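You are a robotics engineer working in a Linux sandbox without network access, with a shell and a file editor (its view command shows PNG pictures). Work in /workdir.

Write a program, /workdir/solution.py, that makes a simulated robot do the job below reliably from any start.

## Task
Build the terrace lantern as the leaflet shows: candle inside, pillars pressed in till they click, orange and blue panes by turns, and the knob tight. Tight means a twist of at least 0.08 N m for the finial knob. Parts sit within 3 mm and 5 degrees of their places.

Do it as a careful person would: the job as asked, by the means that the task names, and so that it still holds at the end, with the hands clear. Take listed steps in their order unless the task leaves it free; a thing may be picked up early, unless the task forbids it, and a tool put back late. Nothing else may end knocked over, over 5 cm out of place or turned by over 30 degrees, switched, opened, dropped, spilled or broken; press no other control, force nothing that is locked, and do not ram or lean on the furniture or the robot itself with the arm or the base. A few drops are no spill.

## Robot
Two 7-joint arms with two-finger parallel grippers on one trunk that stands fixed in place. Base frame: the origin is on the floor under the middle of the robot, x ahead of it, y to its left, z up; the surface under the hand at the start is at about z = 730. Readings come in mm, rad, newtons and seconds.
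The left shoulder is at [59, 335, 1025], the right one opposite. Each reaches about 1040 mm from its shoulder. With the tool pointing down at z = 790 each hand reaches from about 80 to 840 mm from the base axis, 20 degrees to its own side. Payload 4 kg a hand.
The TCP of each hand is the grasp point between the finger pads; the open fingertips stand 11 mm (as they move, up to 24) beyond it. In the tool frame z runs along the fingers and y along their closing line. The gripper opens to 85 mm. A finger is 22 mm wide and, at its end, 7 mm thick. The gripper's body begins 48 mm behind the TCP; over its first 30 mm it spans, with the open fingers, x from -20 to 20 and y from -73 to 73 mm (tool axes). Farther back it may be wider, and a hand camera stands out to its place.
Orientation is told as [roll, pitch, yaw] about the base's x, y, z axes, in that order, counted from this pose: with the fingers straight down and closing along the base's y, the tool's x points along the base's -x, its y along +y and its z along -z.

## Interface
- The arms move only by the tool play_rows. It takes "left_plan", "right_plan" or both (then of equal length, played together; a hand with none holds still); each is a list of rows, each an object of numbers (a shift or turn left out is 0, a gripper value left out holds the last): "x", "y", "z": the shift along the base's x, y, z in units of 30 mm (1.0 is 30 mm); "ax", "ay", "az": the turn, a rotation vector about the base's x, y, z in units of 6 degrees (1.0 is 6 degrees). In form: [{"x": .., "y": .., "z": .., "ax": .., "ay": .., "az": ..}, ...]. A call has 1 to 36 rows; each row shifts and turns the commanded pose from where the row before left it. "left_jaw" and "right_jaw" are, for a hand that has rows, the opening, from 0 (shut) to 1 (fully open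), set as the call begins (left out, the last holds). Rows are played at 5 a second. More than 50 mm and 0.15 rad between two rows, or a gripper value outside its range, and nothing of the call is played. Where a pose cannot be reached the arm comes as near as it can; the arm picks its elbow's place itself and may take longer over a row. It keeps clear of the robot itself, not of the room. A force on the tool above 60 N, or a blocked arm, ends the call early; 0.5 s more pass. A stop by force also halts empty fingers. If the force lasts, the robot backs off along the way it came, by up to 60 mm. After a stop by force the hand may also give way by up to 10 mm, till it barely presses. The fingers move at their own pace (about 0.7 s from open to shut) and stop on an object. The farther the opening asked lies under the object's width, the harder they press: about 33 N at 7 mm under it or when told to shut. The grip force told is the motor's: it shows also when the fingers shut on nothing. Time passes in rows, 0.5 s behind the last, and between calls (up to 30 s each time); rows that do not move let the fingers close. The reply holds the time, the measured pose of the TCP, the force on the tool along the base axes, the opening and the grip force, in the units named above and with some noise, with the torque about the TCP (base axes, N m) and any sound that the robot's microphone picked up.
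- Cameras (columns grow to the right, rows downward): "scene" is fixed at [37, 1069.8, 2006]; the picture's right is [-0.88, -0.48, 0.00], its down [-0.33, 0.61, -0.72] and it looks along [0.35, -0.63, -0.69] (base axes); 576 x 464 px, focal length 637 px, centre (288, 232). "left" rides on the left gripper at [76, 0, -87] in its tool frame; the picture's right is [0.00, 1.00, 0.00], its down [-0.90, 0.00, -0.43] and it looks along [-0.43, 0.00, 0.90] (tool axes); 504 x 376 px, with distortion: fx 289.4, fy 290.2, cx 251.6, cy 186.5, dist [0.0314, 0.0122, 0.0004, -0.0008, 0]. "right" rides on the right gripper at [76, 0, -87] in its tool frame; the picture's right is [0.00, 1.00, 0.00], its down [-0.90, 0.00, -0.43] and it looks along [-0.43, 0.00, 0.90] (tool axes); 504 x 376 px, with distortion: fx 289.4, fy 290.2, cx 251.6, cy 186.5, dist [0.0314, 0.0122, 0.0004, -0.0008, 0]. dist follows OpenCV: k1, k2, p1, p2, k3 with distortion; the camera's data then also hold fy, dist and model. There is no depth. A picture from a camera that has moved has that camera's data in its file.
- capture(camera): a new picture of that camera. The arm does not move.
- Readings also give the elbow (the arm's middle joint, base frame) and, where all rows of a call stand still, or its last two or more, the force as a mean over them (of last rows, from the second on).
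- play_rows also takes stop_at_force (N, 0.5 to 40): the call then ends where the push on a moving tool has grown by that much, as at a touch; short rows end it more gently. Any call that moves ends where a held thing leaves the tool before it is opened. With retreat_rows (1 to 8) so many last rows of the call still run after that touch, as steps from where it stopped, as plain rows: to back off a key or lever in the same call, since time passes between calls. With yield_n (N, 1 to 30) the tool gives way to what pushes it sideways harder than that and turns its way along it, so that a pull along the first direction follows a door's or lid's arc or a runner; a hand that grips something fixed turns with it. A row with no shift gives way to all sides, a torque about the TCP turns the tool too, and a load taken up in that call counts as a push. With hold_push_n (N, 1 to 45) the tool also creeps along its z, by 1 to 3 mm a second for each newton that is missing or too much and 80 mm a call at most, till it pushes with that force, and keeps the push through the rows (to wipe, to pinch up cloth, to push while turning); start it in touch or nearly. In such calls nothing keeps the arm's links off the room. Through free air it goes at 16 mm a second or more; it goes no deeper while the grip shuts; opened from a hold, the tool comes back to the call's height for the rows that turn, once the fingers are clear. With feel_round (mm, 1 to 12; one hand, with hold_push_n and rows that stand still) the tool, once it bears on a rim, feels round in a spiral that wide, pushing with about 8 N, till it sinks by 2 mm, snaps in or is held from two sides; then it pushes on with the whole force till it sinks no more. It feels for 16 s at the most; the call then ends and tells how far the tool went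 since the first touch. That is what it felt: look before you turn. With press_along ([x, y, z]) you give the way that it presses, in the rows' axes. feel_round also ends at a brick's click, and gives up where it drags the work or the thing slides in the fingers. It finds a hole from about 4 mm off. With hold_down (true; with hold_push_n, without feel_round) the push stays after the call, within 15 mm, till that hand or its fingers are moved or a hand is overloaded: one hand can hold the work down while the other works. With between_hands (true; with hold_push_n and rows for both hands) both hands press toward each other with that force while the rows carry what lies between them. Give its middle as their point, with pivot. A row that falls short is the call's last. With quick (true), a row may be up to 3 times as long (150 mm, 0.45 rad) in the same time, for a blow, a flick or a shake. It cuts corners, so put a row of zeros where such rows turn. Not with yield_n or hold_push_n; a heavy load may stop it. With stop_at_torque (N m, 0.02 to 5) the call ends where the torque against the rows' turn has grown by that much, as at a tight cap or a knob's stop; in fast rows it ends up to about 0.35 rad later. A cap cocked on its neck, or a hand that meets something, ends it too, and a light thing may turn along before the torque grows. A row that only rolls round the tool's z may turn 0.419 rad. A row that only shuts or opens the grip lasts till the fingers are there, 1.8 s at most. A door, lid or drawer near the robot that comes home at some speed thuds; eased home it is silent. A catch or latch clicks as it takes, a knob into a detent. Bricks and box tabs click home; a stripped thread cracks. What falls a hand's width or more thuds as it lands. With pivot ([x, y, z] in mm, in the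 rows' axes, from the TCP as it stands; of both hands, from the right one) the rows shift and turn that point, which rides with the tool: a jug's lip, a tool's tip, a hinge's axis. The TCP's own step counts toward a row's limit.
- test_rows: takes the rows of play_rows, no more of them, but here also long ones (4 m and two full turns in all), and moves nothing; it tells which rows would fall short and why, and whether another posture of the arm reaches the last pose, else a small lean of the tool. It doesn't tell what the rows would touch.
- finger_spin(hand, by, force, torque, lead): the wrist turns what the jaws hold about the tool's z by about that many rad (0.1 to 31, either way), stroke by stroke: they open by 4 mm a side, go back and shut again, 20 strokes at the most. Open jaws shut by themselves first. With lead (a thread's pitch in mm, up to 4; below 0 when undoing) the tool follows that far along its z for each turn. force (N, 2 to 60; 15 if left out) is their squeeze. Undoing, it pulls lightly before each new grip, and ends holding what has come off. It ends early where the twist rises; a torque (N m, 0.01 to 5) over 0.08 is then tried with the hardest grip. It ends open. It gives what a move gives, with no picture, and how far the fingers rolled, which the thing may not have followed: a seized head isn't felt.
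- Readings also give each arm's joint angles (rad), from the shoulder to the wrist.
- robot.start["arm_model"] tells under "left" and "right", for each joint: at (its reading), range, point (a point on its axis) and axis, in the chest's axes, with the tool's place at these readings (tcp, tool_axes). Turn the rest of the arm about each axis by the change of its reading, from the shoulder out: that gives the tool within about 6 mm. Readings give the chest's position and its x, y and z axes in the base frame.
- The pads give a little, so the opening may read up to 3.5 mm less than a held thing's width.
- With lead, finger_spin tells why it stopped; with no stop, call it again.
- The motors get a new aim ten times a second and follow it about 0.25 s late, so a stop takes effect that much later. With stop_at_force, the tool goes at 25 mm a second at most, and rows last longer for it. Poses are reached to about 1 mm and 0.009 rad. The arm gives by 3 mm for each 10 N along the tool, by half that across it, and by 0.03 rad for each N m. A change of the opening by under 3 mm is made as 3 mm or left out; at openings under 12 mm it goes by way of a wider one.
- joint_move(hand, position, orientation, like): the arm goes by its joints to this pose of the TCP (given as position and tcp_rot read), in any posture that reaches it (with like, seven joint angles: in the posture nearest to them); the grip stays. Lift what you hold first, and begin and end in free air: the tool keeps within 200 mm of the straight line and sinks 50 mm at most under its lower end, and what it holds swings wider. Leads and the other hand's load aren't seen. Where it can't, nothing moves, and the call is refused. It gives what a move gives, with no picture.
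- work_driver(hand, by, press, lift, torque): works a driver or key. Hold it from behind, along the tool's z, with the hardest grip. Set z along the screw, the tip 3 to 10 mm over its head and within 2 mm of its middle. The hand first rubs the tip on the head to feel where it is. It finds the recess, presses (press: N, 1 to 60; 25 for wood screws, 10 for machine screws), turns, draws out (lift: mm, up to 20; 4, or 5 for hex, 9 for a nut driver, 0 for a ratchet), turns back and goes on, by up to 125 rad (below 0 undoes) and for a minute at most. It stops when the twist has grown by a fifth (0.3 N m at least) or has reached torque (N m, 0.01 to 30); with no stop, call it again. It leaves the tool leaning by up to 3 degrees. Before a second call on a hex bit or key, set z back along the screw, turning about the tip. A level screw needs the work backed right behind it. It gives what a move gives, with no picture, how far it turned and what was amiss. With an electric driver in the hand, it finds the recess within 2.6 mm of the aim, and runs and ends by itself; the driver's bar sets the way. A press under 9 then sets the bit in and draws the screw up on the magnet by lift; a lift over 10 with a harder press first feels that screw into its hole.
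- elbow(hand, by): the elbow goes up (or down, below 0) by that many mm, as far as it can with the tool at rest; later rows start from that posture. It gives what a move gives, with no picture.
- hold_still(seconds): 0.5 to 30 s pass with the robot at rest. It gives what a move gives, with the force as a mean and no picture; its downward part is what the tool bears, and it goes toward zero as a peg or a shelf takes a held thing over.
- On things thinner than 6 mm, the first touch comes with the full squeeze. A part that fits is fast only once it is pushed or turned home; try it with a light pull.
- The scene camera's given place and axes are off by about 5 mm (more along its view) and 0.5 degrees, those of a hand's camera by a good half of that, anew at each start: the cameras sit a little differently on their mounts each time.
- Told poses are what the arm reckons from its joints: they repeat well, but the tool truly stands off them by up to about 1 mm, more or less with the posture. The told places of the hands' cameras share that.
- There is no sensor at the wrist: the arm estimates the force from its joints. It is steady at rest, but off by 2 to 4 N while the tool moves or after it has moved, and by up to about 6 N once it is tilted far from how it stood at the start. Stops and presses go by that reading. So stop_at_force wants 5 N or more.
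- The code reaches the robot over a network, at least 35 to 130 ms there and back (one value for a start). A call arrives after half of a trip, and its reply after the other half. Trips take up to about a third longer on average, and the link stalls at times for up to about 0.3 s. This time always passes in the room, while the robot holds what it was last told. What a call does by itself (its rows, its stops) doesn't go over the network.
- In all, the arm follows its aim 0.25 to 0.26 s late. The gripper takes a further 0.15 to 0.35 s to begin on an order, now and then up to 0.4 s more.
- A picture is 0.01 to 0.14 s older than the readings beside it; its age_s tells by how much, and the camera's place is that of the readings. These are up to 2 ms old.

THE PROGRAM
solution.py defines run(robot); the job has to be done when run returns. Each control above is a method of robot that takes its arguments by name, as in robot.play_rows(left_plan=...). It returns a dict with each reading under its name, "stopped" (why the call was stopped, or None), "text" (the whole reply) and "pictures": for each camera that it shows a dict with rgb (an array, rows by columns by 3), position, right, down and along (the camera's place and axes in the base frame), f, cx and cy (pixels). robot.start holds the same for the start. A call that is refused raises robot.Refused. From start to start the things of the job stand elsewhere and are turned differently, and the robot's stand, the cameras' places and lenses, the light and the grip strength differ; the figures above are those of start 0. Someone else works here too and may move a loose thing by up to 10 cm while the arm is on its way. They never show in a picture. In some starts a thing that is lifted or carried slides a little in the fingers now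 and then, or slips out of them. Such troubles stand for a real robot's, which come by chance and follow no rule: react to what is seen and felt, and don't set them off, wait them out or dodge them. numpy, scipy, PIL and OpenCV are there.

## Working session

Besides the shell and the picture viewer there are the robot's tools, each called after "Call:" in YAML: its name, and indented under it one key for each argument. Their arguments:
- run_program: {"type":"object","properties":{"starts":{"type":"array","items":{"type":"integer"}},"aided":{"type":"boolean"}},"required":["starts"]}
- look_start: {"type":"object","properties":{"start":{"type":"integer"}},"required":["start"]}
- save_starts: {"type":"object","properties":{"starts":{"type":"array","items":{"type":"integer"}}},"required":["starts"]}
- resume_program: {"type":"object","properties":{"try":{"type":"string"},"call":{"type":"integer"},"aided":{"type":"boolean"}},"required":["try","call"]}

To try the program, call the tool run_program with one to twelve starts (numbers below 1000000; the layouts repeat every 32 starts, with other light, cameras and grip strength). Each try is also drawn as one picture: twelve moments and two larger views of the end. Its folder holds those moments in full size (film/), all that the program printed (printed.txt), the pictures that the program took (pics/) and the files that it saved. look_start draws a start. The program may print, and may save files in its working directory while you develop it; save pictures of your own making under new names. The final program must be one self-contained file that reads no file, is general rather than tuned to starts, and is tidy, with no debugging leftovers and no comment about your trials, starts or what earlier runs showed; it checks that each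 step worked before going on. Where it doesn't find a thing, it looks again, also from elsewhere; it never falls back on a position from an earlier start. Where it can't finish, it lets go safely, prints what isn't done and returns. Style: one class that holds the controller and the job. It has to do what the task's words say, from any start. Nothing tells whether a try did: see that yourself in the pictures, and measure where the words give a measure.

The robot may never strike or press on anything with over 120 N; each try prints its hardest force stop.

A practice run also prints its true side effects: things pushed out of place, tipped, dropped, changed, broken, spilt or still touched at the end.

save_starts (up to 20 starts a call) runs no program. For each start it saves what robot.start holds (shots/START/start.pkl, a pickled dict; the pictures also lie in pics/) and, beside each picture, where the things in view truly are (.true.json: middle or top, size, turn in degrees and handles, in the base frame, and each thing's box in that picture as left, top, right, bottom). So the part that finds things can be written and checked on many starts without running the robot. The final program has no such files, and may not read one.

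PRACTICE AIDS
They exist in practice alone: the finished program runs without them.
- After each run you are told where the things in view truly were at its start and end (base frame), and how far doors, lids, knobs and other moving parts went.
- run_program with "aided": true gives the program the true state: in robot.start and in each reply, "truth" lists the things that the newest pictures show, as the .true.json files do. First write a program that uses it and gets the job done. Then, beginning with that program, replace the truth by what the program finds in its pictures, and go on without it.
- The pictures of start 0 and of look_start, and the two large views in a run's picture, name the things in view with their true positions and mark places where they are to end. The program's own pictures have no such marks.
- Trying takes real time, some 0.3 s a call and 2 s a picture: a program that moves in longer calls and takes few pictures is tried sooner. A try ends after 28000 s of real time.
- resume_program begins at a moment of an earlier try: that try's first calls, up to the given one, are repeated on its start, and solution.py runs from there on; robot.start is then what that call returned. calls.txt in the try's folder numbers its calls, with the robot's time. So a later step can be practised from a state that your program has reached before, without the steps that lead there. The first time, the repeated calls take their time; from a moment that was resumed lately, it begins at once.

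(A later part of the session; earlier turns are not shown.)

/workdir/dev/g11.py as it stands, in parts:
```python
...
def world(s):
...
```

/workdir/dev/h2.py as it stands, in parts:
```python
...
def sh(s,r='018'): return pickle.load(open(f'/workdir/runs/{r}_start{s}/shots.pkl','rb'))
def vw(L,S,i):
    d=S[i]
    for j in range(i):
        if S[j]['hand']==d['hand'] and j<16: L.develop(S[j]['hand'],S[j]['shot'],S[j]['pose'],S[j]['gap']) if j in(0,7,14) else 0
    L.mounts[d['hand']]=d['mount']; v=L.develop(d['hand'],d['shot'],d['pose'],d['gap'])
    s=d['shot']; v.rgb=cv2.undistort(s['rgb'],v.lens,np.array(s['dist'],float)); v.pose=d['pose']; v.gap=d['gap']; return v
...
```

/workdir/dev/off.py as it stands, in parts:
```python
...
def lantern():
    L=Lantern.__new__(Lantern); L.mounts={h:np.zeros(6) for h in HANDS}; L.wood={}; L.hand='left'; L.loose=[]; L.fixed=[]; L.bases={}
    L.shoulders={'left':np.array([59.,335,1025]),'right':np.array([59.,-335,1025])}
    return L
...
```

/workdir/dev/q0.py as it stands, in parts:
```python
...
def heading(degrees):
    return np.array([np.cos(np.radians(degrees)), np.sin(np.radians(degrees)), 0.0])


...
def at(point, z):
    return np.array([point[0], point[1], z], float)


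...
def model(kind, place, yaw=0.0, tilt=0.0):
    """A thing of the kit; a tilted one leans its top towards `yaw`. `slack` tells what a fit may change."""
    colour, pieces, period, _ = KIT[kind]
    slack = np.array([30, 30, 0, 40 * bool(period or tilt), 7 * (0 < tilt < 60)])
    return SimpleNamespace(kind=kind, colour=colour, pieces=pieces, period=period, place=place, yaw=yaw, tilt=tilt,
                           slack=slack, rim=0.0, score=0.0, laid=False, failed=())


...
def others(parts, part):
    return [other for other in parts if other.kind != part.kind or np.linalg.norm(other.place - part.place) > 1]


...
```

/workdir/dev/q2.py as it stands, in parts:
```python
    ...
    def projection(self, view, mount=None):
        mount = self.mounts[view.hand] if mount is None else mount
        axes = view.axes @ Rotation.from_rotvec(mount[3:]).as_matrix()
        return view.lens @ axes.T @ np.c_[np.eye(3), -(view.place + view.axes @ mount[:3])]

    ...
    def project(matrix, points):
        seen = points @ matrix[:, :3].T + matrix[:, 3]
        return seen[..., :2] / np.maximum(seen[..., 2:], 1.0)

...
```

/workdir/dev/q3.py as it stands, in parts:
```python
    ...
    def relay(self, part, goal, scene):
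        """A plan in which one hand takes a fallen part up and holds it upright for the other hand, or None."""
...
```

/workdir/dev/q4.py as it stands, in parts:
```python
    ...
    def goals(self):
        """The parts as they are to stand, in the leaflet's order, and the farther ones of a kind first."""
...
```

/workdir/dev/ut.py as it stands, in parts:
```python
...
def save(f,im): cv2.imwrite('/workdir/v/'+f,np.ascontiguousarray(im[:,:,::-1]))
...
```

Call:
run_program:
  starts: [320,321,322,323,324,325,326,327,328,329,330,331]

```text
start 320: the program ran to its end; ended at 952 s after 588 calls; force stops 0; side effects: none; picture: runs/036_start320/film.png
truly, at the start (base frame, mm): candle cup middle [699.0, 190.0, 756.0], turned -90.0 degrees; candle middle [699.0, 265.0, 770.0], turned -90.0 degrees; orange glass pane middle [589.0, 280.0, 797.0], turned 0.0 degrees; blue glass pane middle [589.0, 204.0, 797.0], turned 0.0 degrees; orange glass pane middle [589.0, 242.0, 797.0], turned 0.0 degrees; blue glass pane middle [589.0, 166.0, 797.0], turned 0.0 degrees; orange glass pane middle [589.0, 128.0, 797.0], turned 0.0 degrees; blue glass pane middle [589.0, 90.0, 797.0], turned 0.0 degrees; lantern roof middle [762.0, -218.0, 786.0], turned -63.0 degrees; copper cowl middle [508.0, 257.0, 744.0], turned -75.0 degrees; lantern pillar middle [564.0, -145.0, 799.0], turned -90.0 degrees; lantern pillar middle [564.0, -205.0, 799.0], turned -90.0 degrees; lantern pillar middle [564.0, -265.0, 799.0], turned -90.0 degrees; lantern pillar middle [624.0, -145.0, 799.0], turned -90.0 degrees; lantern pillar middle [624.0, -205.0, 799.0], turned -90.0 degrees; lantern pillar middle [624.0, -265.0, 799.0], turned -90.0 degrees
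truly, at the end (base frame, mm): orange glass pane middle [667.0, -52.0, 801.0], turned -32.0 degrees; blue glass pane middle [718.0, -54.0, 801.0], turned 29.0 degrees; lantern roof middle [693.0, -10.0, 888.0], turned -31.0 degrees; copper cowl middle [694.0, -10.0, 916.0], turned 164.0 degrees; lantern pillar middle [692.0, -68.0, 804.0], turned -77.0 degrees; lantern pillar middle [643.0, -38.0, 804.0], turned -76.0 degrees; lantern pillar middle [743.0, -40.0, 804.0], turned -77.0 degrees; lantern pillar middle [644.0, 20.0, 804.0], turned -91.0 degrees; finial knob middle [693.0, -10.0, 936.0], turned 142.0 degrees

start 321: the program ran to its end; ended at 600 s after 383 calls; force stops 0; side effects: lantern cowl on the floor; picture: runs/036_start321/film.png
truly, at the start (base frame, mm): candle cup middle [699.0, 190.0, 756.0], turned -90.0 degrees; candle middle [699.0, 265.0, 770.0], turned -90.0 degrees; orange glass pane middle [589.0, 280.0, 797.0], turned 0.0 degrees; blue glass pane middle [589.0, 204.0, 797.0], turned 0.0 degrees; orange glass pane middle [589.0, 242.0, 797.0], turned 0.0 degrees; blue glass pane middle [589.0, 166.0, 797.0], turned 0.0 degrees; orange glass pane middle [589.0, 128.0, 797.0], turned 0.0 degrees; blue glass pane middle [589.0, 90.0, 797.0], turned 0.0 degrees; lantern roof middle [734.0, -225.0, 786.0], turned -90.0 degrees; copper cowl middle [521.0, -99.0, 749.0], turned 0.0 degrees; lantern pillar middle [564.0, -145.0, 799.0], turned -90.0 degrees; lantern pillar middle [564.0, -205.0, 799.0], turned -90.0 degrees; lantern pillar middle [564.0, -265.0, 799.0], turned -90.0 degrees; lantern pillar middle [624.0, -145.0, 799.0], turned -90.0 degrees; lantern pillar middle [624.0, -205.0, 799.0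], turned -90.0 degrees; lantern pillar middle [624.0, -265.0, 799.0], turned -90.0 degrees
truly, at the end (base frame, mm): orange glass pane middle [668.0, 33.0, 801.0], turned 30.0 degrees; blue glass pane middle [719.0, 33.0, 801.0], turned -30.0 degrees; lantern roof middle [694.0, -10.0, 888.0], turned -90.0 degrees; copper cowl middle [372.0, -174.0, 4.0], turned 27.0 degrees; lantern pillar middle [744.0, 19.0, 804.0], turned -75.0 degrees; lantern pillar middle [694.0, 48.0, 804.0], turned -91.0 degrees; lantern pillar middle [643.0, 19.0, 804.0], turned -90.0 degrees; finial knob middle [591.0, -49.0, 757.0], turned -166.0 degrees
Not done: cowl, knob, tightening the knob (the cowl is not to be seen).

start 322: the program ran to its end; ended at 961 s after 558 calls; force stops 0; side effects: none; picture: runs/036_start322/film.png
truly, at the start (base frame, mm): candle cup middle [699.0, 190.0, 756.0], turned -90.0 degrees; candle middle [746.0, 296.0, 770.0], turned -178.0 degrees; orange glass pane middle [589.0, 280.0, 797.0], turned 0.0 degrees; blue glass pane middle [589.0, 204.0, 797.0], turned 0.0 degrees; orange glass pane middle [589.0, 242.0, 797.0], turned 0.0 degrees; blue glass pane middle [589.0, 166.0, 797.0], turned 0.0 degrees; orange glass pane middle [589.0, 128.0, 797.0], turned 0.0 degrees; blue glass pane middle [589.0, 90.0, 797.0], turned 0.0 degrees; lantern roof middle [777.0, -259.0, 786.0], turned 85.0 degrees; copper cowl middle [699.0, 115.0, 749.0], turned -90.0 degrees; lantern pillar middle [564.0, -145.0, 799.0], turned -90.0 degrees; lantern pillar middle [564.0, -205.0, 799.0], turned -90.0 degrees; lantern pillar middle [564.0, -265.0, 799.0], turned -90.0 degrees; lantern pillar middle [624.0, -145.0, 799.0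], turned -90.0 degrees; lantern pillar middle [624.0, -205.0, 799.0], turned -90.0 degrees; lantern pillar middle [624.0, -265.0, 799.0], turned -90.0 degrees
truly, at the end (base frame, mm): blue glass pane middle [719.0, -54.0, 801.0], turned 29.0 degrees; lantern roof middle [695.0, -10.0, 888.0], turned 91.0 degrees; copper cowl middle [695.0, -10.0, 916.0], turned -89.0 degrees; lantern pillar middle [745.0, -40.0, 804.0], turned -91.0 degrees; finial knob middle [695.0, -10.0, 936.0], turned 32.0 degrees

start 323: the program ran to its end; ended at 875 s after 556 calls; force stops 0; side effects: none; picture: runs/036_start323/film.png
truly, at the start (base frame, mm): candle cup middle [583.0, 113.0, 756.0], turned 152.0 degrees; candle middle [670.0, 446.0, 770.0], turned -91.0 degrees; orange glass pane middle [589.0, 430.0, 797.0], turned 0.0 degrees; blue glass pane middle [589.0, 354.0, 797.0], turned 0.0 degrees; orange glass pane middle [589.0, 392.0, 797.0], turned 0.0 degrees; blue glass pane middle [589.0, 316.0, 797.0], turned 0.0 degrees; orange glass pane middle [589.0, 278.0, 797.0], turned 0.0 degrees; blue glass pane middle [589.0, 240.0, 797.0], turned 0.0 degrees; lantern roof middle [734.0, -120.0, 786.0], turned 58.0 degrees; copper cowl middle [526.0, 290.0, 749.0], turned 78.0 degrees; lantern pillar middle [564.0, 5.0, 799.0], turned -90.0 degrees; lantern pillar middle [564.0, -55.0, 799.0], turned -90.0 degrees; lantern pillar middle [564.0, -115.0, 799.0], turned -90.0 degrees; lantern pillar middle [624.0, 5.0, 799.0], turned -90.0 degrees; lantern pillar middle [624.0, -55.0, 799.0], turned -90.0 degrees; lantern pillar middle [624.0, -115.0, 799.0], turned -90.0 degrees
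truly, at the end (base frame, mm): blue glass pane middle [644.0, 140.0, 801.0], turned -92.0 degrees; orange glass pane middle [670.0, 183.0, 801.0], turned 28.0 degrees; blue glass pane middle [720.0, 182.0, 801.0], turned -32.0 degrees; lantern roof middle [694.0, 139.0, 888.0], turned 88.0 degrees; copper cowl middle [694.0, 139.0, 916.0], turned 60.0 degrees; lantern pillar middle [643.0, 112.0, 804.0], turned -76.0 degrees; lantern pillar middle [745.0, 167.0, 804.0], turned -77.0 degrees; lantern pillar middle [695.0, 198.0, 804.0], turned -76.0 degrees; lantern pillar middle [644.0, 170.0, 804.0], turned -77.0 degrees; finial knob middle [694.0, 139.0, 936.0], turned 22.0 degrees

start 324: the program ran to its end; ended at 925 s after 586 calls; force stops 0; side effects: none; picture: runs/036_start324/film.png
truly, at the start (base frame, mm): candle cup middle [520.0, 31.0, 756.0], turned 83.0 degrees; candle middle [699.0, 215.0, 770.0], turned -90.0 degrees; orange glass pane middle [589.0, 230.0, 797.0], turned 0.0 degrees; blue glass pane middle [589.0, 154.0, 797.0], turned 0.0 degrees; orange glass pane middle [589.0, 192.0, 797.0], turned 0.0 degrees; blue glass pane middle [589.0, 116.0, 797.0], turned 0.0 degrees; orange glass pane middle [589.0, 78.0, 797.0], turned 0.0 degrees; blue glass pane middle [589.0, 40.0, 797.0], turned 0.0 degrees; lantern roof middle [734.0, -275.0, 786.0], turned -90.0 degrees; copper cowl middle [510.0, -161.0, 745.0], turned 51.0 degrees; lantern pillar middle [564.0, -195.0, 799.0], turned -90.0 degrees; lantern pillar middle [564.0, -255.0, 799.0], turned -90.0 degrees; lantern pillar middle [564.0, -315.0, 799.0], turned -90.0 degrees; lantern pillar middle [624.0, -195.0, 799.0], turned -90.0 degrees;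 lantern pillar middle [624.0, -255.0, 799.0], turned -90.0 degrees; lantern pillar middle [624.0, -315.0, 799.0], turned -90.0 degrees
truly, at the end (base frame, mm): candle cup middle [694.0, -61.0, 760.0], turned 82.0 degrees; candle middle [694.0, -61.0, 778.0], turned -106.0 degrees; orange glass pane middle [668.0, -103.0, 801.0], turned -32.0 degrees; blue glass pane middle [644.0, -59.0, 801.0], turned 88.0 degrees; orange glass pane middle [670.0, -16.0, 801.0], turned 28.0 degrees; blue glass pane middle [718.0, -105.0, 801.0], turned 28.0 degrees; orange glass pane middle [744.0, -62.0, 801.0], turned 88.0 degrees; blue glass pane middle [720.0, -17.0, 801.0], turned -32.0 degrees; lantern roof middle [694.0, -60.0, 888.0], turned -93.0 degrees; copper cowl middle [694.0, -61.0, 916.0], turned 71.0 degrees; lantern pillar middle [692.0, -118.0, 804.0], turned -92.0 degrees; lantern pillar middle [643.0, -88.0, 804.0], turned -92.0 degrees; lantern pillar middle [645.0, -30.0, 804.0], turned -92.0 degrees; lantern pillar middle [745.0, -33.0, 804.0], turned -77.0 degrees; lantern pillar middle [743.0, -91.0, 804.0], turned -92.0 degrees; lantern pillar middle [696.0, -2.0, 804.0], turned -77.0 degrees

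start 325: the program ran to its end; ended at 1054 s after 632 calls; force stops 0; side effects: none; picture: runs/036_start325/film.png
truly, at the start (base frame, mm): candle cup middle [509.0, 269.0, 750.0], turned -168.0 degrees; candle middle [699.0, 315.0, 770.0], turned -90.0 degrees; orange glass pane middle [589.0, 330.0, 797.0], turned 0.0 degrees; blue glass pane middle [589.0, 254.0, 797.0], turned 0.0 degrees; orange glass pane middle [589.0, 292.0, 797.0], turned 0.0 degrees; blue glass pane middle [589.0, 216.0, 797.0], turned 0.0 degrees; orange glass pane middle [589.0, 178.0, 797.0], turned 0.0 degrees; blue glass pane middle [589.0, 140.0, 797.0], turned 0.0 degrees; lantern roof middle [750.0, -206.0, 786.0], turned -71.0 degrees; copper cowl middle [510.0, 123.0, 745.0], turned 143.0 degrees; lantern pillar middle [564.0, -95.0, 799.0], turned -90.0 degrees; lantern pillar middle [564.0, -155.0, 799.0], turned -90.0 degrees; lantern pillar middle [564.0, -215.0, 799.0], turned -90.0 degrees; lantern pillar middle [624.0, -95.0, 799.0], turned -90.0 degrees; lantern pillar middle [624.0, -155.0, 799.0], turned -90.0 degrees; lantern pillar middle [624.0, -215.0, 799.0], turned -90.0 degrees
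truly, at the end (base frame, mm): blue glass pane middle [643.0, 40.0, 801.0], turned -90.0 degrees; orange glass pane middle [668.0, -3.0, 801.0], turned -30.0 degrees; blue glass pane middle [718.0, -4.0, 801.0], turned 30.0 degrees; lantern roof middle [693.0, 40.0, 888.0], turned -28.0 degrees; copper cowl middle [693.0, 40.0, 916.0], turned -166.0 degrees; lantern pillar middle [693.0, -18.0, 804.0], turned -74.0 degrees; lantern pillar middle [643.0, 11.0, 804.0], turned -75.0 degrees; lantern pillar middle [643.0, 69.0, 804.0], turned -89.0 degrees; finial knob middle [693.0, 40.0, 936.0], turned 67.0 degrees

start 326: the program ran to its end; ended at 955 s after 603 calls; force stops 0; side effects: none; picture: runs/036_start326/film.png
truly, at the start (base frame, mm): candle cup middle [521.0, 159.0, 756.0], turned -148.0 degrees; candle middle [699.0, 265.0, 770.0], turned -90.0 degrees; orange glass pane middle [589.0, 280.0, 797.0], turned 0.0 degrees; blue glass pane middle [589.0, 204.0, 797.0], turned 0.0 degrees; orange glass pane middle [589.0, 242.0, 797.0], turned 0.0 degrees; blue glass pane middle [589.0, 166.0, 797.0], turned 0.0 degrees; orange glass pane middle [589.0, 128.0, 797.0], turned 0.0 degrees; blue glass pane middle [589.0, 90.0, 797.0], turned 0.0 degrees; lantern roof middle [768.0, -244.0, 786.0], turned -176.0 degrees; copper cowl middle [802.0, -57.0, 749.0], turned 25.0 degrees; lantern pillar middle [564.0, -145.0, 799.0], turned -90.0 degrees; lantern pillar middle [564.0, -205.0, 799.0], turned -90.0 degrees; lantern pillar middle [564.0, -265.0, 799.0], turned -90.0 degrees; lantern pillar middle [624.0, -145.0, 799.0], turned -90.0 degrees; lantern pillar middle [624.0, -205.0, 799.0], turned -90.0 degrees;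 lantern pillar middle [624.0, -265.0, 799.0], turned -90.0 degrees
truly, at the end (base frame, mm): candle cup middle [694.0, -10.0, 760.0], turned -135.0 degrees; candle middle [695.0, -10.0, 778.0], turned -106.0 degrees; orange glass pane middle [668.0, -53.0, 801.0], turned -32.0 degrees; blue glass pane middle [644.0, -9.0, 801.0], turned 88.0 degrees; orange glass pane middle [670.0, 34.0, 801.0], turned 29.0 degrees; blue glass pane middle [718.0, -54.0, 801.0], turned 28.0 degrees; orange glass pane middle [744.0, -11.0, 801.0], turned 88.0 degrees; blue glass pane middle [721.0, 32.0, 801.0], turned -32.0 degrees; lantern roof middle [693.0, -10.0, 888.0], turned -152.0 degrees; copper cowl middle [693.0, -10.0, 916.0], turned 17.0 degrees; lantern pillar middle [692.0, -68.0, 804.0], turned -77.0 degrees; lantern pillar middle [643.0, -38.0, 804.0], turned -77.0 degrees; lantern pillar middle [696.0, 48.0, 804.0], turned -92.0 degrees; lantern pillar middle [743.0, -41.0, 804.0], turned -77.0 degrees; lantern pillar middle [645.0, 20.0, 804.0], turned -77.0 degrees; finial knob middle [693.0, -10.0, 936.0], turned 48.0 degrees

start 327: the program ran to its end; ended at 1009 s after 656 calls; force stops 0; side effects: none; picture: runs/036_start327/film.png
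truly, at the start (base frame, mm): candle cup middle [593.0, 66.0, 756.0], turned 105.0 degrees; candle middle [749.0, 315.0, 770.0], turned -90.0 degrees; orange glass pane middle [639.0, 330.0, 797.0], turned 0.0 degrees; blue glass pane middle [639.0, 254.0, 797.0], turned 0.0 degrees; orange glass pane middle [639.0, 292.0, 797.0], turned 0.0 degrees; blue glass pane middle [639.0, 216.0, 797.0], turned 0.0 degrees; orange glass pane middle [639.0, 178.0, 797.0], turned 0.0 degrees; blue glass pane middle [639.0, 140.0, 797.0], turned 0.0 degrees; lantern roof middle [768.0, -181.0, 786.0], turned -77.0 degrees; copper cowl middle [565.0, 150.0, 748.0], turned -94.0 degrees; lantern pillar middle [614.0, -95.0, 799.0], turned -90.0 degrees; lantern pillar middle [614.0, -155.0, 799.0], turned -90.0 degrees; lantern pillar middle [614.0, -215.0, 799.0], turned -90.0 degrees; lantern pillar middle [674.0, -95.0, 799.0], turned -90.0 degrees; lantern pillar middle [674.0, -155.0, 799.0], turned -90.0 degrees; lantern pillar middle [674.0, -215.0, 799.0], turned -90.0 degrees
truly, at the end (base frame, mm): orange glass pane middle [720.0, 84.0, 801.0], turned 29.0 degrees; blue glass pane middle [694.0, 41.0, 801.0], turned -91.0 degrees; blue glass pane middle [770.0, 83.0, 801.0], turned -31.0 degrees; lantern roof middle [744.0, 40.0, 888.0], turned -90.0 degrees; copper cowl middle [744.0, 40.0, 916.0], turned -116.0 degrees; lantern pillar middle [746.0, 98.0, 804.0], turned -77.0 degrees; lantern pillar middle [795.0, 67.0, 804.0], turned -77.0 degrees; lantern pillar middle [693.0, 12.0, 804.0], turned -91.0 degrees; lantern pillar middle [695.0, 70.0, 804.0], turned -77.0 degrees; finial knob middle [744.0, 40.0, 936.0], turned 22.0 degrees

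start 328: the program ran to its end; ended at 861 s after 543 calls; force stops 0; side effects: none; picture: runs/036_start328/film.png
truly, at the start (base frame, mm): candle cup middle [571.0, 251.0, 756.0], turned -35.0 degrees; candle middle [826.0, 395.0, 770.0], turned -69.0 degrees; orange glass pane middle [639.0, 380.0, 797.0], turned 0.0 degrees; blue glass pane middle [639.0, 304.0, 797.0], turned 0.0 degrees; orange glass pane middle [639.0, 342.0, 797.0], turned 0.0 degrees; blue glass pane middle [639.0, 266.0, 797.0], turned 0.0 degrees; orange glass pane middle [639.0, 228.0, 797.0], turned 0.0 degrees; blue glass pane middle [639.0, 190.0, 797.0], turned 0.0 degrees; lantern roof middle [795.0, -127.0, 786.0], turned 2.0 degrees; copper cowl middle [749.0, 215.0, 749.0], turned -90.0 degrees; lantern pillar middle [614.0, -45.0, 799.0], turned -90.0 degrees; lantern pillar middle [614.0, -105.0, 799.0], turned -90.0 degrees; lantern pillar middle [614.0, -165.0, 799.0], turned -90.0 degrees; lantern pillar middle [674.0, -45.0, 799.0], turned -90.0 degrees; lantern pillar middle [674.0, -105.0, 799.0], turned -90.0 degrees; lantern pillar middle [674.0, -165.0, 799.0], turned -90.0 degrees
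truly, at the end (base frame, mm): orange glass pane middle [720.0, 134.0, 801.0], turned 28.0 degrees; blue glass pane middle [694.0, 91.0, 801.0], turned -92.0 degrees; blue glass pane middle [771.0, 133.0, 801.0], turned -32.0 degrees; lantern roof middle [744.0, 90.0, 888.0], turned 27.0 degrees; copper cowl middle [744.0, 90.0, 916.0], turned -93.0 degrees; lantern pillar middle [695.0, 120.0, 804.0], turned -62.0 degrees; lantern pillar middle [795.0, 117.0, 804.0], turned -76.0 degrees; lantern pillar middle [746.0, 148.0, 804.0], turned -77.0 degrees; lantern pillar middle [693.0, 62.0, 804.0], turned -77.0 degrees; finial knob middle [744.0, 90.0, 936.0], turned 95.0 degrees

start 329: the program ran to its end; ended at 972 s after 611 calls; force stops 0; side effects: none; picture: runs/036_start329/film.png
truly, at the start (base frame, mm): candle cup middle [749.0, 240.0, 756.0], turned -90.0 degrees; candle middle [749.0, 315.0, 770.0], turned -90.0 degrees; orange glass pane middle [639.0, 330.0, 797.0], turned 0.0 degrees; blue glass pane middle [639.0, 254.0, 797.0], turned 0.0 degrees; orange glass pane middle [639.0, 292.0, 797.0], turned 0.0 degrees; blue glass pane middle [639.0, 216.0, 797.0], turned 0.0 degrees; orange glass pane middle [639.0, 178.0, 797.0], turned 0.0 degrees; blue glass pane middle [639.0, 140.0, 797.0], turned 0.0 degrees; lantern roof middle [784.0, -175.0, 786.0], turned -90.0 degrees; copper cowl middle [749.0, 165.0, 749.0], turned -90.0 degrees; lantern pillar middle [614.0, -95.0, 799.0], turned -90.0 degrees; lantern pillar middle [614.0, -155.0, 799.0], turned -90.0 degrees; lantern pillar middle [614.0, -215.0, 799.0], turned -90.0 degrees; lantern pillar middle [674.0, -95.0, 799.0], turned -90.0 degrees; lantern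 pillar middle [674.0, -155.0, 799.0], turned -90.0 degrees; lantern pillar middle [674.0, -215.0, 799.0], turned -90.0 degrees
truly, at the end (base frame, mm): orange glass pane middle [718.0, 83.0, 801.0], turned 30.0 degrees; blue glass pane middle [693.0, 39.0, 801.0], turned -90.0 degrees; lantern roof middle [743.0, 40.0, 888.0], turned -92.0 degrees; copper cowl middle [743.0, 40.0, 916.0], turned -92.0 degrees; lantern pillar middle [744.0, 98.0, 804.0], turned -90.0 degrees; lantern pillar middle [693.0, 69.0, 804.0], turned -90.0 degrees; lantern pillar middle [693.0, 11.0, 804.0], turned -75.0 degrees; finial knob middle [743.0, 40.0, 936.0], turned 140.0 degrees

start 330: the program ran to its end; ended at 903 s after 541 calls; force stops 0; side effects: none; picture: runs/036_start330/film.png
truly, at the start (base frame, mm): candle cup middle [544.0, 91.0, 756.0], turned -164.0 degrees; candle middle [699.0, 365.0, 770.0], turned -90.0 degrees; orange glass pane middle [589.0, 380.0, 797.0], turned 0.0 degrees; blue glass pane middle [589.0, 304.0, 797.0], turned 0.0 degrees; orange glass pane middle [589.0, 342.0, 797.0], turned 0.0 degrees; blue glass pane middle [589.0, 266.0, 797.0], turned 0.0 degrees; orange glass pane middle [589.0, 228.0, 797.0], turned 0.0 degrees; blue glass pane middle [589.0, 190.0, 797.0], turned 0.0 degrees; lantern roof middle [747.0, -162.0, 786.0], turned 39.0 degrees; copper cowl middle [699.0, 215.0, 749.0], turned -90.0 degrees; lantern pillar middle [564.0, -45.0, 799.0], turned -90.0 degrees; lantern pillar middle [564.0, -105.0, 799.0], turned -90.0 degrees; lantern pillar middle [564.0, -165.0, 799.0], turned -90.0 degrees; lantern pillar middle [624.0, -45.0, 799.0], turned -90.0 degrees; lantern pillar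 middle [624.0, -105.0, 799.0], turned -90.0 degrees; lantern pillar middle [624.0, -165.0, 799.0], turned -90.0 degrees
truly, at the end (base frame, mm): orange glass pane middle [667.0, 47.0, 801.0], turned -32.0 degrees; blue glass pane middle [718.0, 45.0, 801.0], turned 28.0 degrees; lantern roof middle [694.0, 90.0, 888.0], turned 27.0 degrees; copper cowl middle [694.0, 89.0, 916.0], turned -94.0 degrees; lantern pillar middle [643.0, 62.0, 804.0], turned -92.0 degrees; lantern pillar middle [744.0, 59.0, 804.0], turned -91.0 degrees; lantern pillar middle [692.0, 32.0, 804.0], turned -91.0 degrees; finial knob middle [694.0, 90.0, 936.0], turned 18.0 degrees

start 331: the program ran to its end; ended at 428 s after 247 calls; force stops 0; side effects: none; picture: runs/036_start331/film.png
truly, at the start (base frame, mm): candle cup middle [699.0, 190.0, 756.0], turned -90.0 degrees; candle middle [699.0, 265.0, 770.0], turned -90.0 degrees; orange glass pane middle [589.0, 280.0, 797.0], turned 0.0 degrees; blue glass pane middle [589.0, 204.0, 797.0], turned 0.0 degrees; orange glass pane middle [589.0, 242.0, 797.0], turned 0.0 degrees; blue glass pane middle [589.0, 166.0, 797.0], turned 0.0 degrees; orange glass pane middle [589.0, 128.0, 797.0], turned 0.0 degrees; blue glass pane middle [589.0, 90.0, 797.0], turned 0.0 degrees; lantern roof middle [738.0, -264.0, 786.0], turned -113.0 degrees; copper cowl middle [806.0, -57.0, 749.0], turned 1.0 degrees; lantern pillar middle [564.0, -145.0, 799.0], turned -90.0 degrees; lantern pillar middle [564.0, -205.0, 799.0], turned -90.0 degrees; lantern pillar middle [564.0, -265.0, 799.0], turned -90.0 degrees; lantern pillar middle [624.0, -145.0, 799.0], turned -90.0 degrees; lantern pillar middle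 [624.0, -205.0, 799.0], turned -90.0 degrees; lantern pillar middle [624.0, -265.0, 799.0], turned -90.0 degrees
truly, at the end (base frame, mm): candle cup middle [695.0, -10.0, 760.0], turned -90.0 degrees; candle middle [694.0, -10.0, 778.0], turned -107.0 degrees; orange glass pane middle [589.0, 280.0, 797.0], turned 0.0 degrees; blue glass pane middle [589.0, 204.0, 797.0], turned 0.0 degrees; orange glass pane middle [589.0, 242.0, 797.0], turned 0.0 degrees; blue glass pane middle [589.0, 166.0, 797.0], turned 0.0 degrees; orange glass pane middle [589.0, 128.0, 797.0], turned 0.0 degrees; blue glass pane middle [589.0, 90.0, 797.0], turned 0.0 degrees; lantern roof middle [738.0, -264.0, 786.0], turned -113.0 degrees; copper cowl middle [565.0, -6.0, 749.0], turned 37.0 degrees; lantern pillar middle [564.0, -145.0, 799.0], turned -90.0 degrees; lantern pillar middle [745.0, -39.0, 804.0], turned -74.0 degrees; lantern pillar middle [564.0, -265.0, 799.0], turned -90.0 degrees; lantern pillar middle [626.0, -37.0, 750.0], turned -176.0 degrees; lantern pillar middle [624.0, -205.0, 799.0], turned -90.0 degrees; lantern pillar middle [624.0, -265.0, 799.0], turned -90.0 degrees
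Not done: pillar, pillar, pillar, pillar, pillar, orange pane, orange pane, orange pane, blue pane, blue pane, blue pane, roof, cowl, knob, tightening the knob (the pillar is not in the fingers).
```

View /workdir/runs/036_start321/film.png

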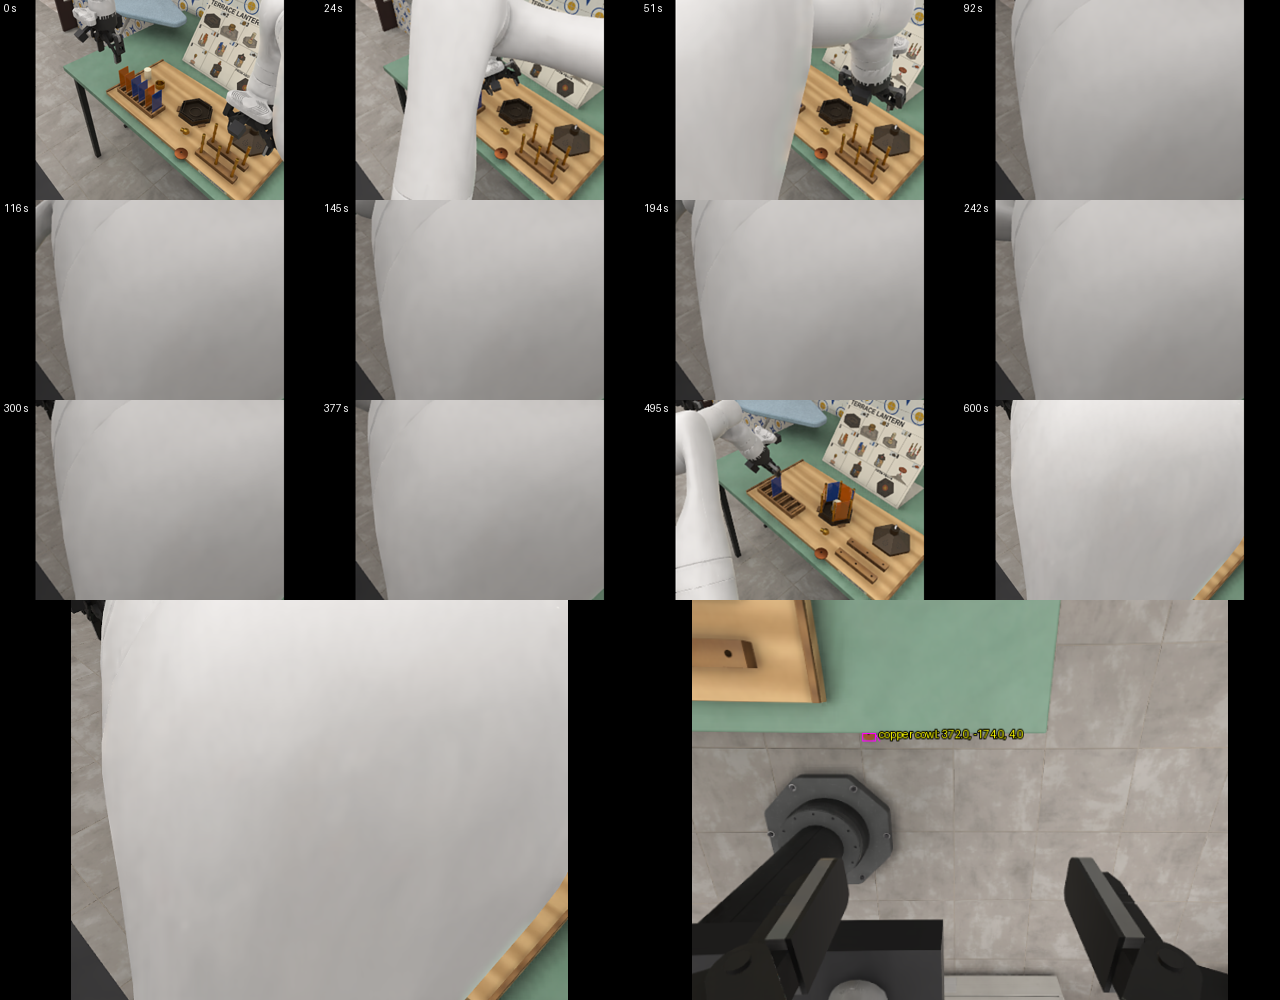

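```bash
cd /workdir/runs; ls 036_start321/pics | grep png | tr '\n' ' '; echo; cat 036_start321/printed.txt; grep -n capture 036_start321/calls.txt | tail -22 | tr '\n' ';'; echo; ls 036_start331/pics | grep png | tr '\n' ' '; echo;  grep  capture 036_start331/calls.txt | tail -32 | tr '\n' ';'; cat 036_start331/pics/$(ls 036_start331/pics | grep json | tail -1)
```

```text
000_left.png 000_right.png 000_scene.png 007_left.png 009_left.png 011_left.png 014_left.png 016_left.png 019_left.png 021_left.png 024_left.png 028_right.png 030_right.png 033_right.png 035_right.png 038_right.png 040_right.png 043_right.png 045_right.png 050_left.png 064_left.png 066_left.png 068_left.png 072_left.png 093_left.png 114_left.png 132_left.png 156_left.png 177_left.png 201_left.png 223_right.png 240_right.png 248_left.png 261_left.png 267_left.png 282_left.png 291_left.png 310_left.png 325_left.png 330_right.png 351_right.png 370_right.png 386_right.png 399_right.png 401_right.png 403_right.png 405_right.png 407_right.png 410_left.png 412_left.png 416_right.png 418_right.png 420_right.png 423_left.png 425_left.png 427_left.png 
Not done: cowl, knob, tightening the knob (the cowl is not to be seen).
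230:230 372.9 s capture;244:244 391.4 s capture;252:252 406.5 s capture;270:270 433.4 s capture;284:284 452.1 s capture;289:289 463.1 s capture;309:309 492.0 s capture;327:327 520.8 s capture;342:342 543.0 s capture;354:354 558.1 s capture;356:356 560.6 s capture;358:358 562.4 s capture;360:360 564.0 s capture;362:362 566.4 s capture;365:365 572.5 s capture;367:367 574.9 s capture;370:370 581.6 s capture;372:372 583.8 s capture;374:374 586.2 s capture;377:377 591.9 s capture;379:379 593.9 s capture;381:381 596.3 s capture;
000_left.png 000_right.png 000_scene.png 007_left.png 009_left.png 011_left.png 014_left.png 016_left.png 019_left.png 021_left.png 024_left.png 028_right.png 030_right.png 033_right.png 035_right.png 038_right.png 040_right.png 043_right.png 045_right.png 050_left.png 071_left.png 091_left.png 112_left.png 132_left.png 144_left.png 146_left.png 149_left.png 154_right.png 163_right.png 167_right.png 179_right.png 184_left.png 196_left.png 200_right.png 209_right.png 214_left.png 222_left.png 227_right.png 235_right.png 240_left.png 251_left.png 255_right.png 267_right.png 270_right.png 283_right.png 
26 41.4 s capture;28 43.1 s capture;30 46.8 s capture;32 49.2 s capture;34 52.1 s capture;36 54.5 s capture;40 79.9 s capture;56 104.2 s capture;72 130.5 s capture;90 158.1 s capture;107 188.0 s capture;118 205.0 s capture;120 207.4 s capture;122 210.4 s capture;126 221.6 s capture;135 233.3 s capture;138 238.6 s capture;149 252.4 s capture;153 264.2 s capture;164 277.9 s capture;168 289.7 s capture;176 300.5 s capture;180 312.5 s capture;188 323.2 s capture;192 335.1 s capture;200 345.8 s capture;204 357.7 s capture;214 372.2 s capture;218 384.8 s capture;229 398.5 s capture;232 405.4 s capture;244 422.6 s capture;{"position": [663.9, 4.9, 915.3], "right":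 [0.924, -0.3824, -0.0018], "down": [-0.3444, -0.8342, 0.4307], "along": [-0.1661, -0.3974, -0.9025], "f": 289.4, "cx": 251.6, "cy": 186.5, "fy": 290.2, "dist": [0.0314, 0.0122, 0.0004, -0.0008, 0], "model": "radial", "age_s": 0.095}
```

```bash
cd /workdir/runs; sed -n 340,356p 036_start321/calls.txt | tr '\n' ';'; echo; sed -n 105,165p 036_start331/calls.txt | tr '\n' ';' | sed 's/ s play_rows//g'; python - <<'E'
from PIL import Image
import numpy as np
def m(d,names,out,cols=3):
    ims=[Image.open(f'/workdir/runs/{d}/pics/{n}.png').convert('RGB') for n in names]
    w,h=ims[0].size; rows=-(-len(ims)//cols); M=Image.new('RGB',(w*cols,h*rows))
    for i,im in enumerate(ims): M.paste(im,(w*(i%cols),h*(i//cols)))
    M.save('/workdir/v/'+out)
m('036_start321',['386_right','399_right'],'a.png',2)
m('036_start331',['132_left','149_left','154_right','167_right','184_left','283_right'],'b.png')
E
```

```text
340 541.3 s play_rows;341 542.9 s play_rows;342 543.0 s capture;343 544.2 s play_rows;344 545.2 s play_rows;345 546.6 s play_rows;346 548.4 s play_rows;347 549.6 s play_rows;348 551.2 s play_rows;349 553.2 s play_rows;350 554.4 s play_rows;351 555.4 s play_rows;352 556.4 s play_rows;353 558.0 s play_rows;354 558.1 s capture;355 560.5 s play_rows;356 560.6 s capture;
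105 186.7;106 187.9;107 188.0 s capture;108 189.1;109 190.1;110 193.2;111 194.4;112 196.2;113 198.8;114 200.2;115 201.4;116 203.8;117 204.8;118 205.0 s capture;119 207.2;120 207.4 s capture;121 210.2;122 210.4 s capture;123 216.8;124 220.3;125 221.5;126 221.6 s capture;127 222.7;128 223.8;129 225.4;130 227.0;131 227.8;132 230.7;133 231.9;134 233.2;135 233.3 s capture;136 237.2;137 238.4;138 238.6 s capture;139 239.7;140 240.7;141 241.8;142 242.8;143 244.4;144 246.0;145 246.9;146 249.8;147 251.0;148 252.3;149 252.4 s capture;150 258.7;151 262.8;152 264.0;153 264.2 s capture;154 265.3;155 266.3;156 267.4;157 268.4;158 270.0;159 271.6;160 272.4;161 275.2;162 276.5;163 277.7;164 277.9 s capture;165 284.9;
```

View /workdir/v/a.png

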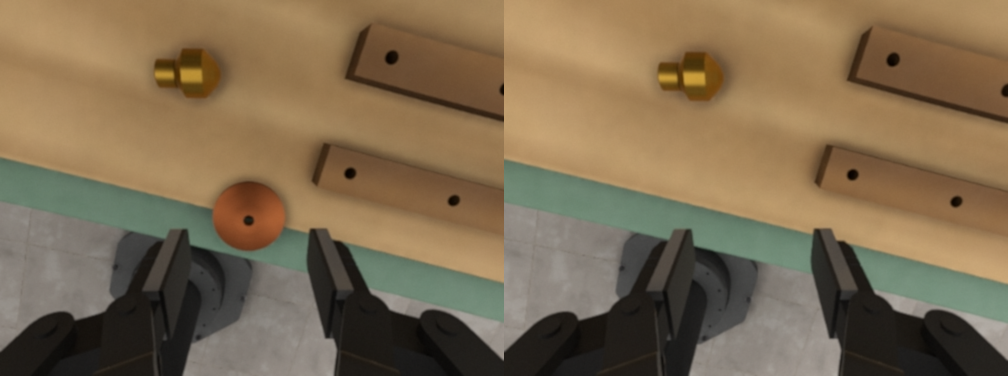

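View /workdir/v/b.png

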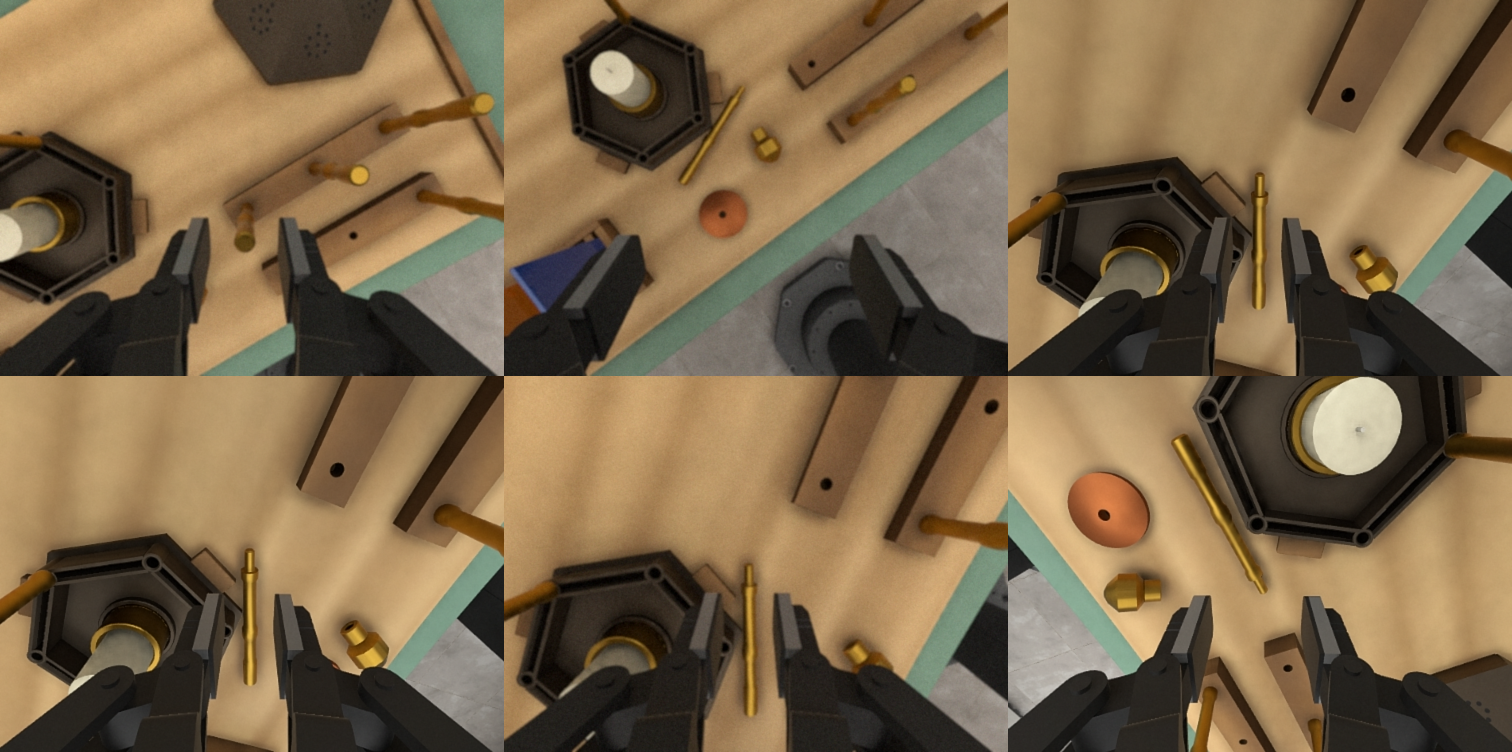

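```bash
cd /workdir/dev; cat > g42.py <<'E'
from h2 import *
S=sh(283,'035'); L=lantern(); b=np.array([693.2,-59.4,0]); ims=[]
for i in (1,2,3):
    v=vw(L,S,i); row=[]
    g=np.mgrid[95:-95:-0.4,95:-95:-0.4].transpose(1,2,0)
    for z in (753,):
        P=b+np.dstack([g,np.full(g.shape[:2],z)]); uv=L.project(L.projection(v),P).astype(np.float32)
        im=cv2.remap(v.rgb,uv[...,0],uv[...,1],cv2.INTER_CUBIC)
        for a in range(0,360,60):
            q=np.array([(60,-12),(60,12),(70,12),(70,-12)])@np.array([heading(a)[:2],heading(a+90)[:2]])
            cv2.polylines(im,[np.round((95-q[:,::-1])/0.4).astype(np.int32)],True,(0,255,0),1)
        row.append(im)
    ims.append(np.vstack(row))
save('a.png',np.hstack(ims))
E
python g42.py
```

```text
(no output)
```

View /workdir/v/a.png

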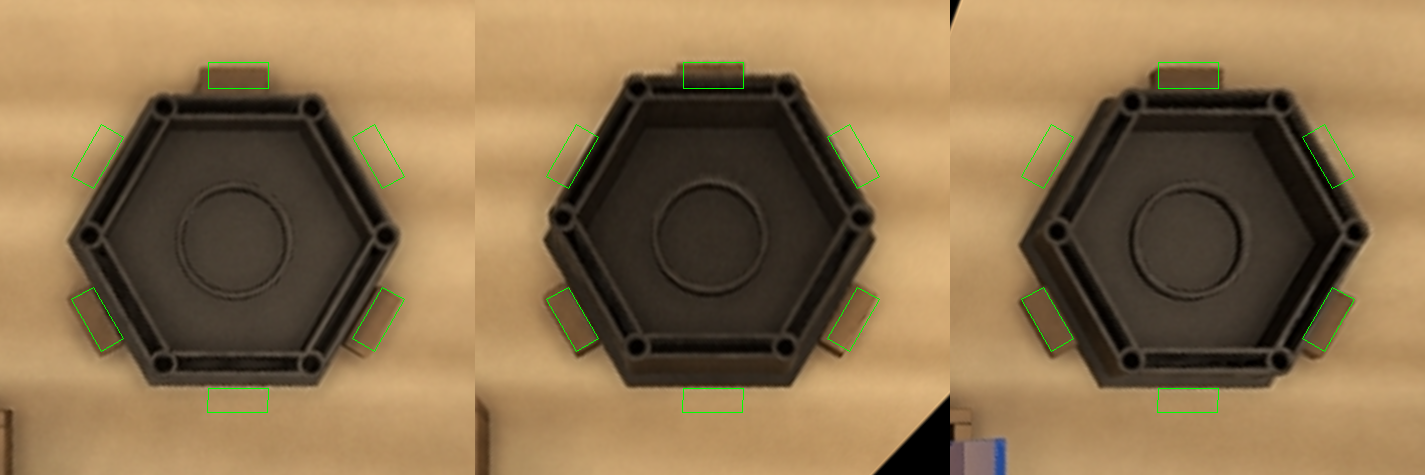

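```bash
cd /workdir/dev; mkdir -p old/v036; cp q?.py old/v036/; cat > g43.py <<'E'
import sys,cProfile,pstats
from g11 import *
for s in (0,8):
  for kind,z,i in (('pillar',750,4),('orange pane',746.5,9)):
    L=world(s); b=L.bases['left'].place; G=L.goals()
    for g in G[:i+1]:
        k=[p for p in L.loose if p.kind==g.kind][0]; L.loose=others(L.loose,k)
    L.fixed+=G[:i]; L.loose=[p for p in L.loose if p.kind not in('knob','cowl')]
    out=[]
    for y in range(0,360 if kind=='pillar' else 180,30):
        p=model(kind,at(b+[-115,-15,0],z),y,90); t=time.time(); r=L.relay(p,G[i],L.loose+L.fixed+[p]); out.append('%d:%s'%(y,r and '%.0f'%r.cost))
    print(s,kind,*out,'%.1fs'%(time.time()-t))
pr=cProfile.Profile(); pr.runcall(L.relay,p,G[i],L.loose+L.fixed+[p]); pstats.Stats(pr).sort_stats('cumtime').print_stats(6)
E
python g43.py 2>&1 | grep -v "^$" | cut -c1-150
```

```text
0 pillar 0:None 30:None 60:32 90:30 120:21 150:15 180:13 210:11 240:14 270:25 300:14 330:None 2.8s
0 orange pane 0:None 30:39 60:48 90:None 120:None 150:None 5.1s
8 pillar 0:24 30:24 60:25 90:28 120:37 150:41 180:36 210:33 240:33 270:41 300:38 330:27 2.8s
8 orange pane 0:35 30:31 60:31 90:25 120:None 150:29 5.6s
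         216695 function calls in 5.339 seconds
   Ordered by: cumulative time
   List reduced from 125 to 6 due to restriction <6>
   ncalls  tottime  percall  cumtime  percall filename:lineno(function)
        1    0.003    0.003    5.339    5.339 <string>:736(relay)
       24    0.017    0.001    5.335    0.222 <string>:667(plan)
       24    0.420    0.017    5.011    0.209 <string>:625(obstacles)
      420    4.019    0.010    4.019    0.010 {method 'argsort' of 'numpy.ndarray' objects}
```

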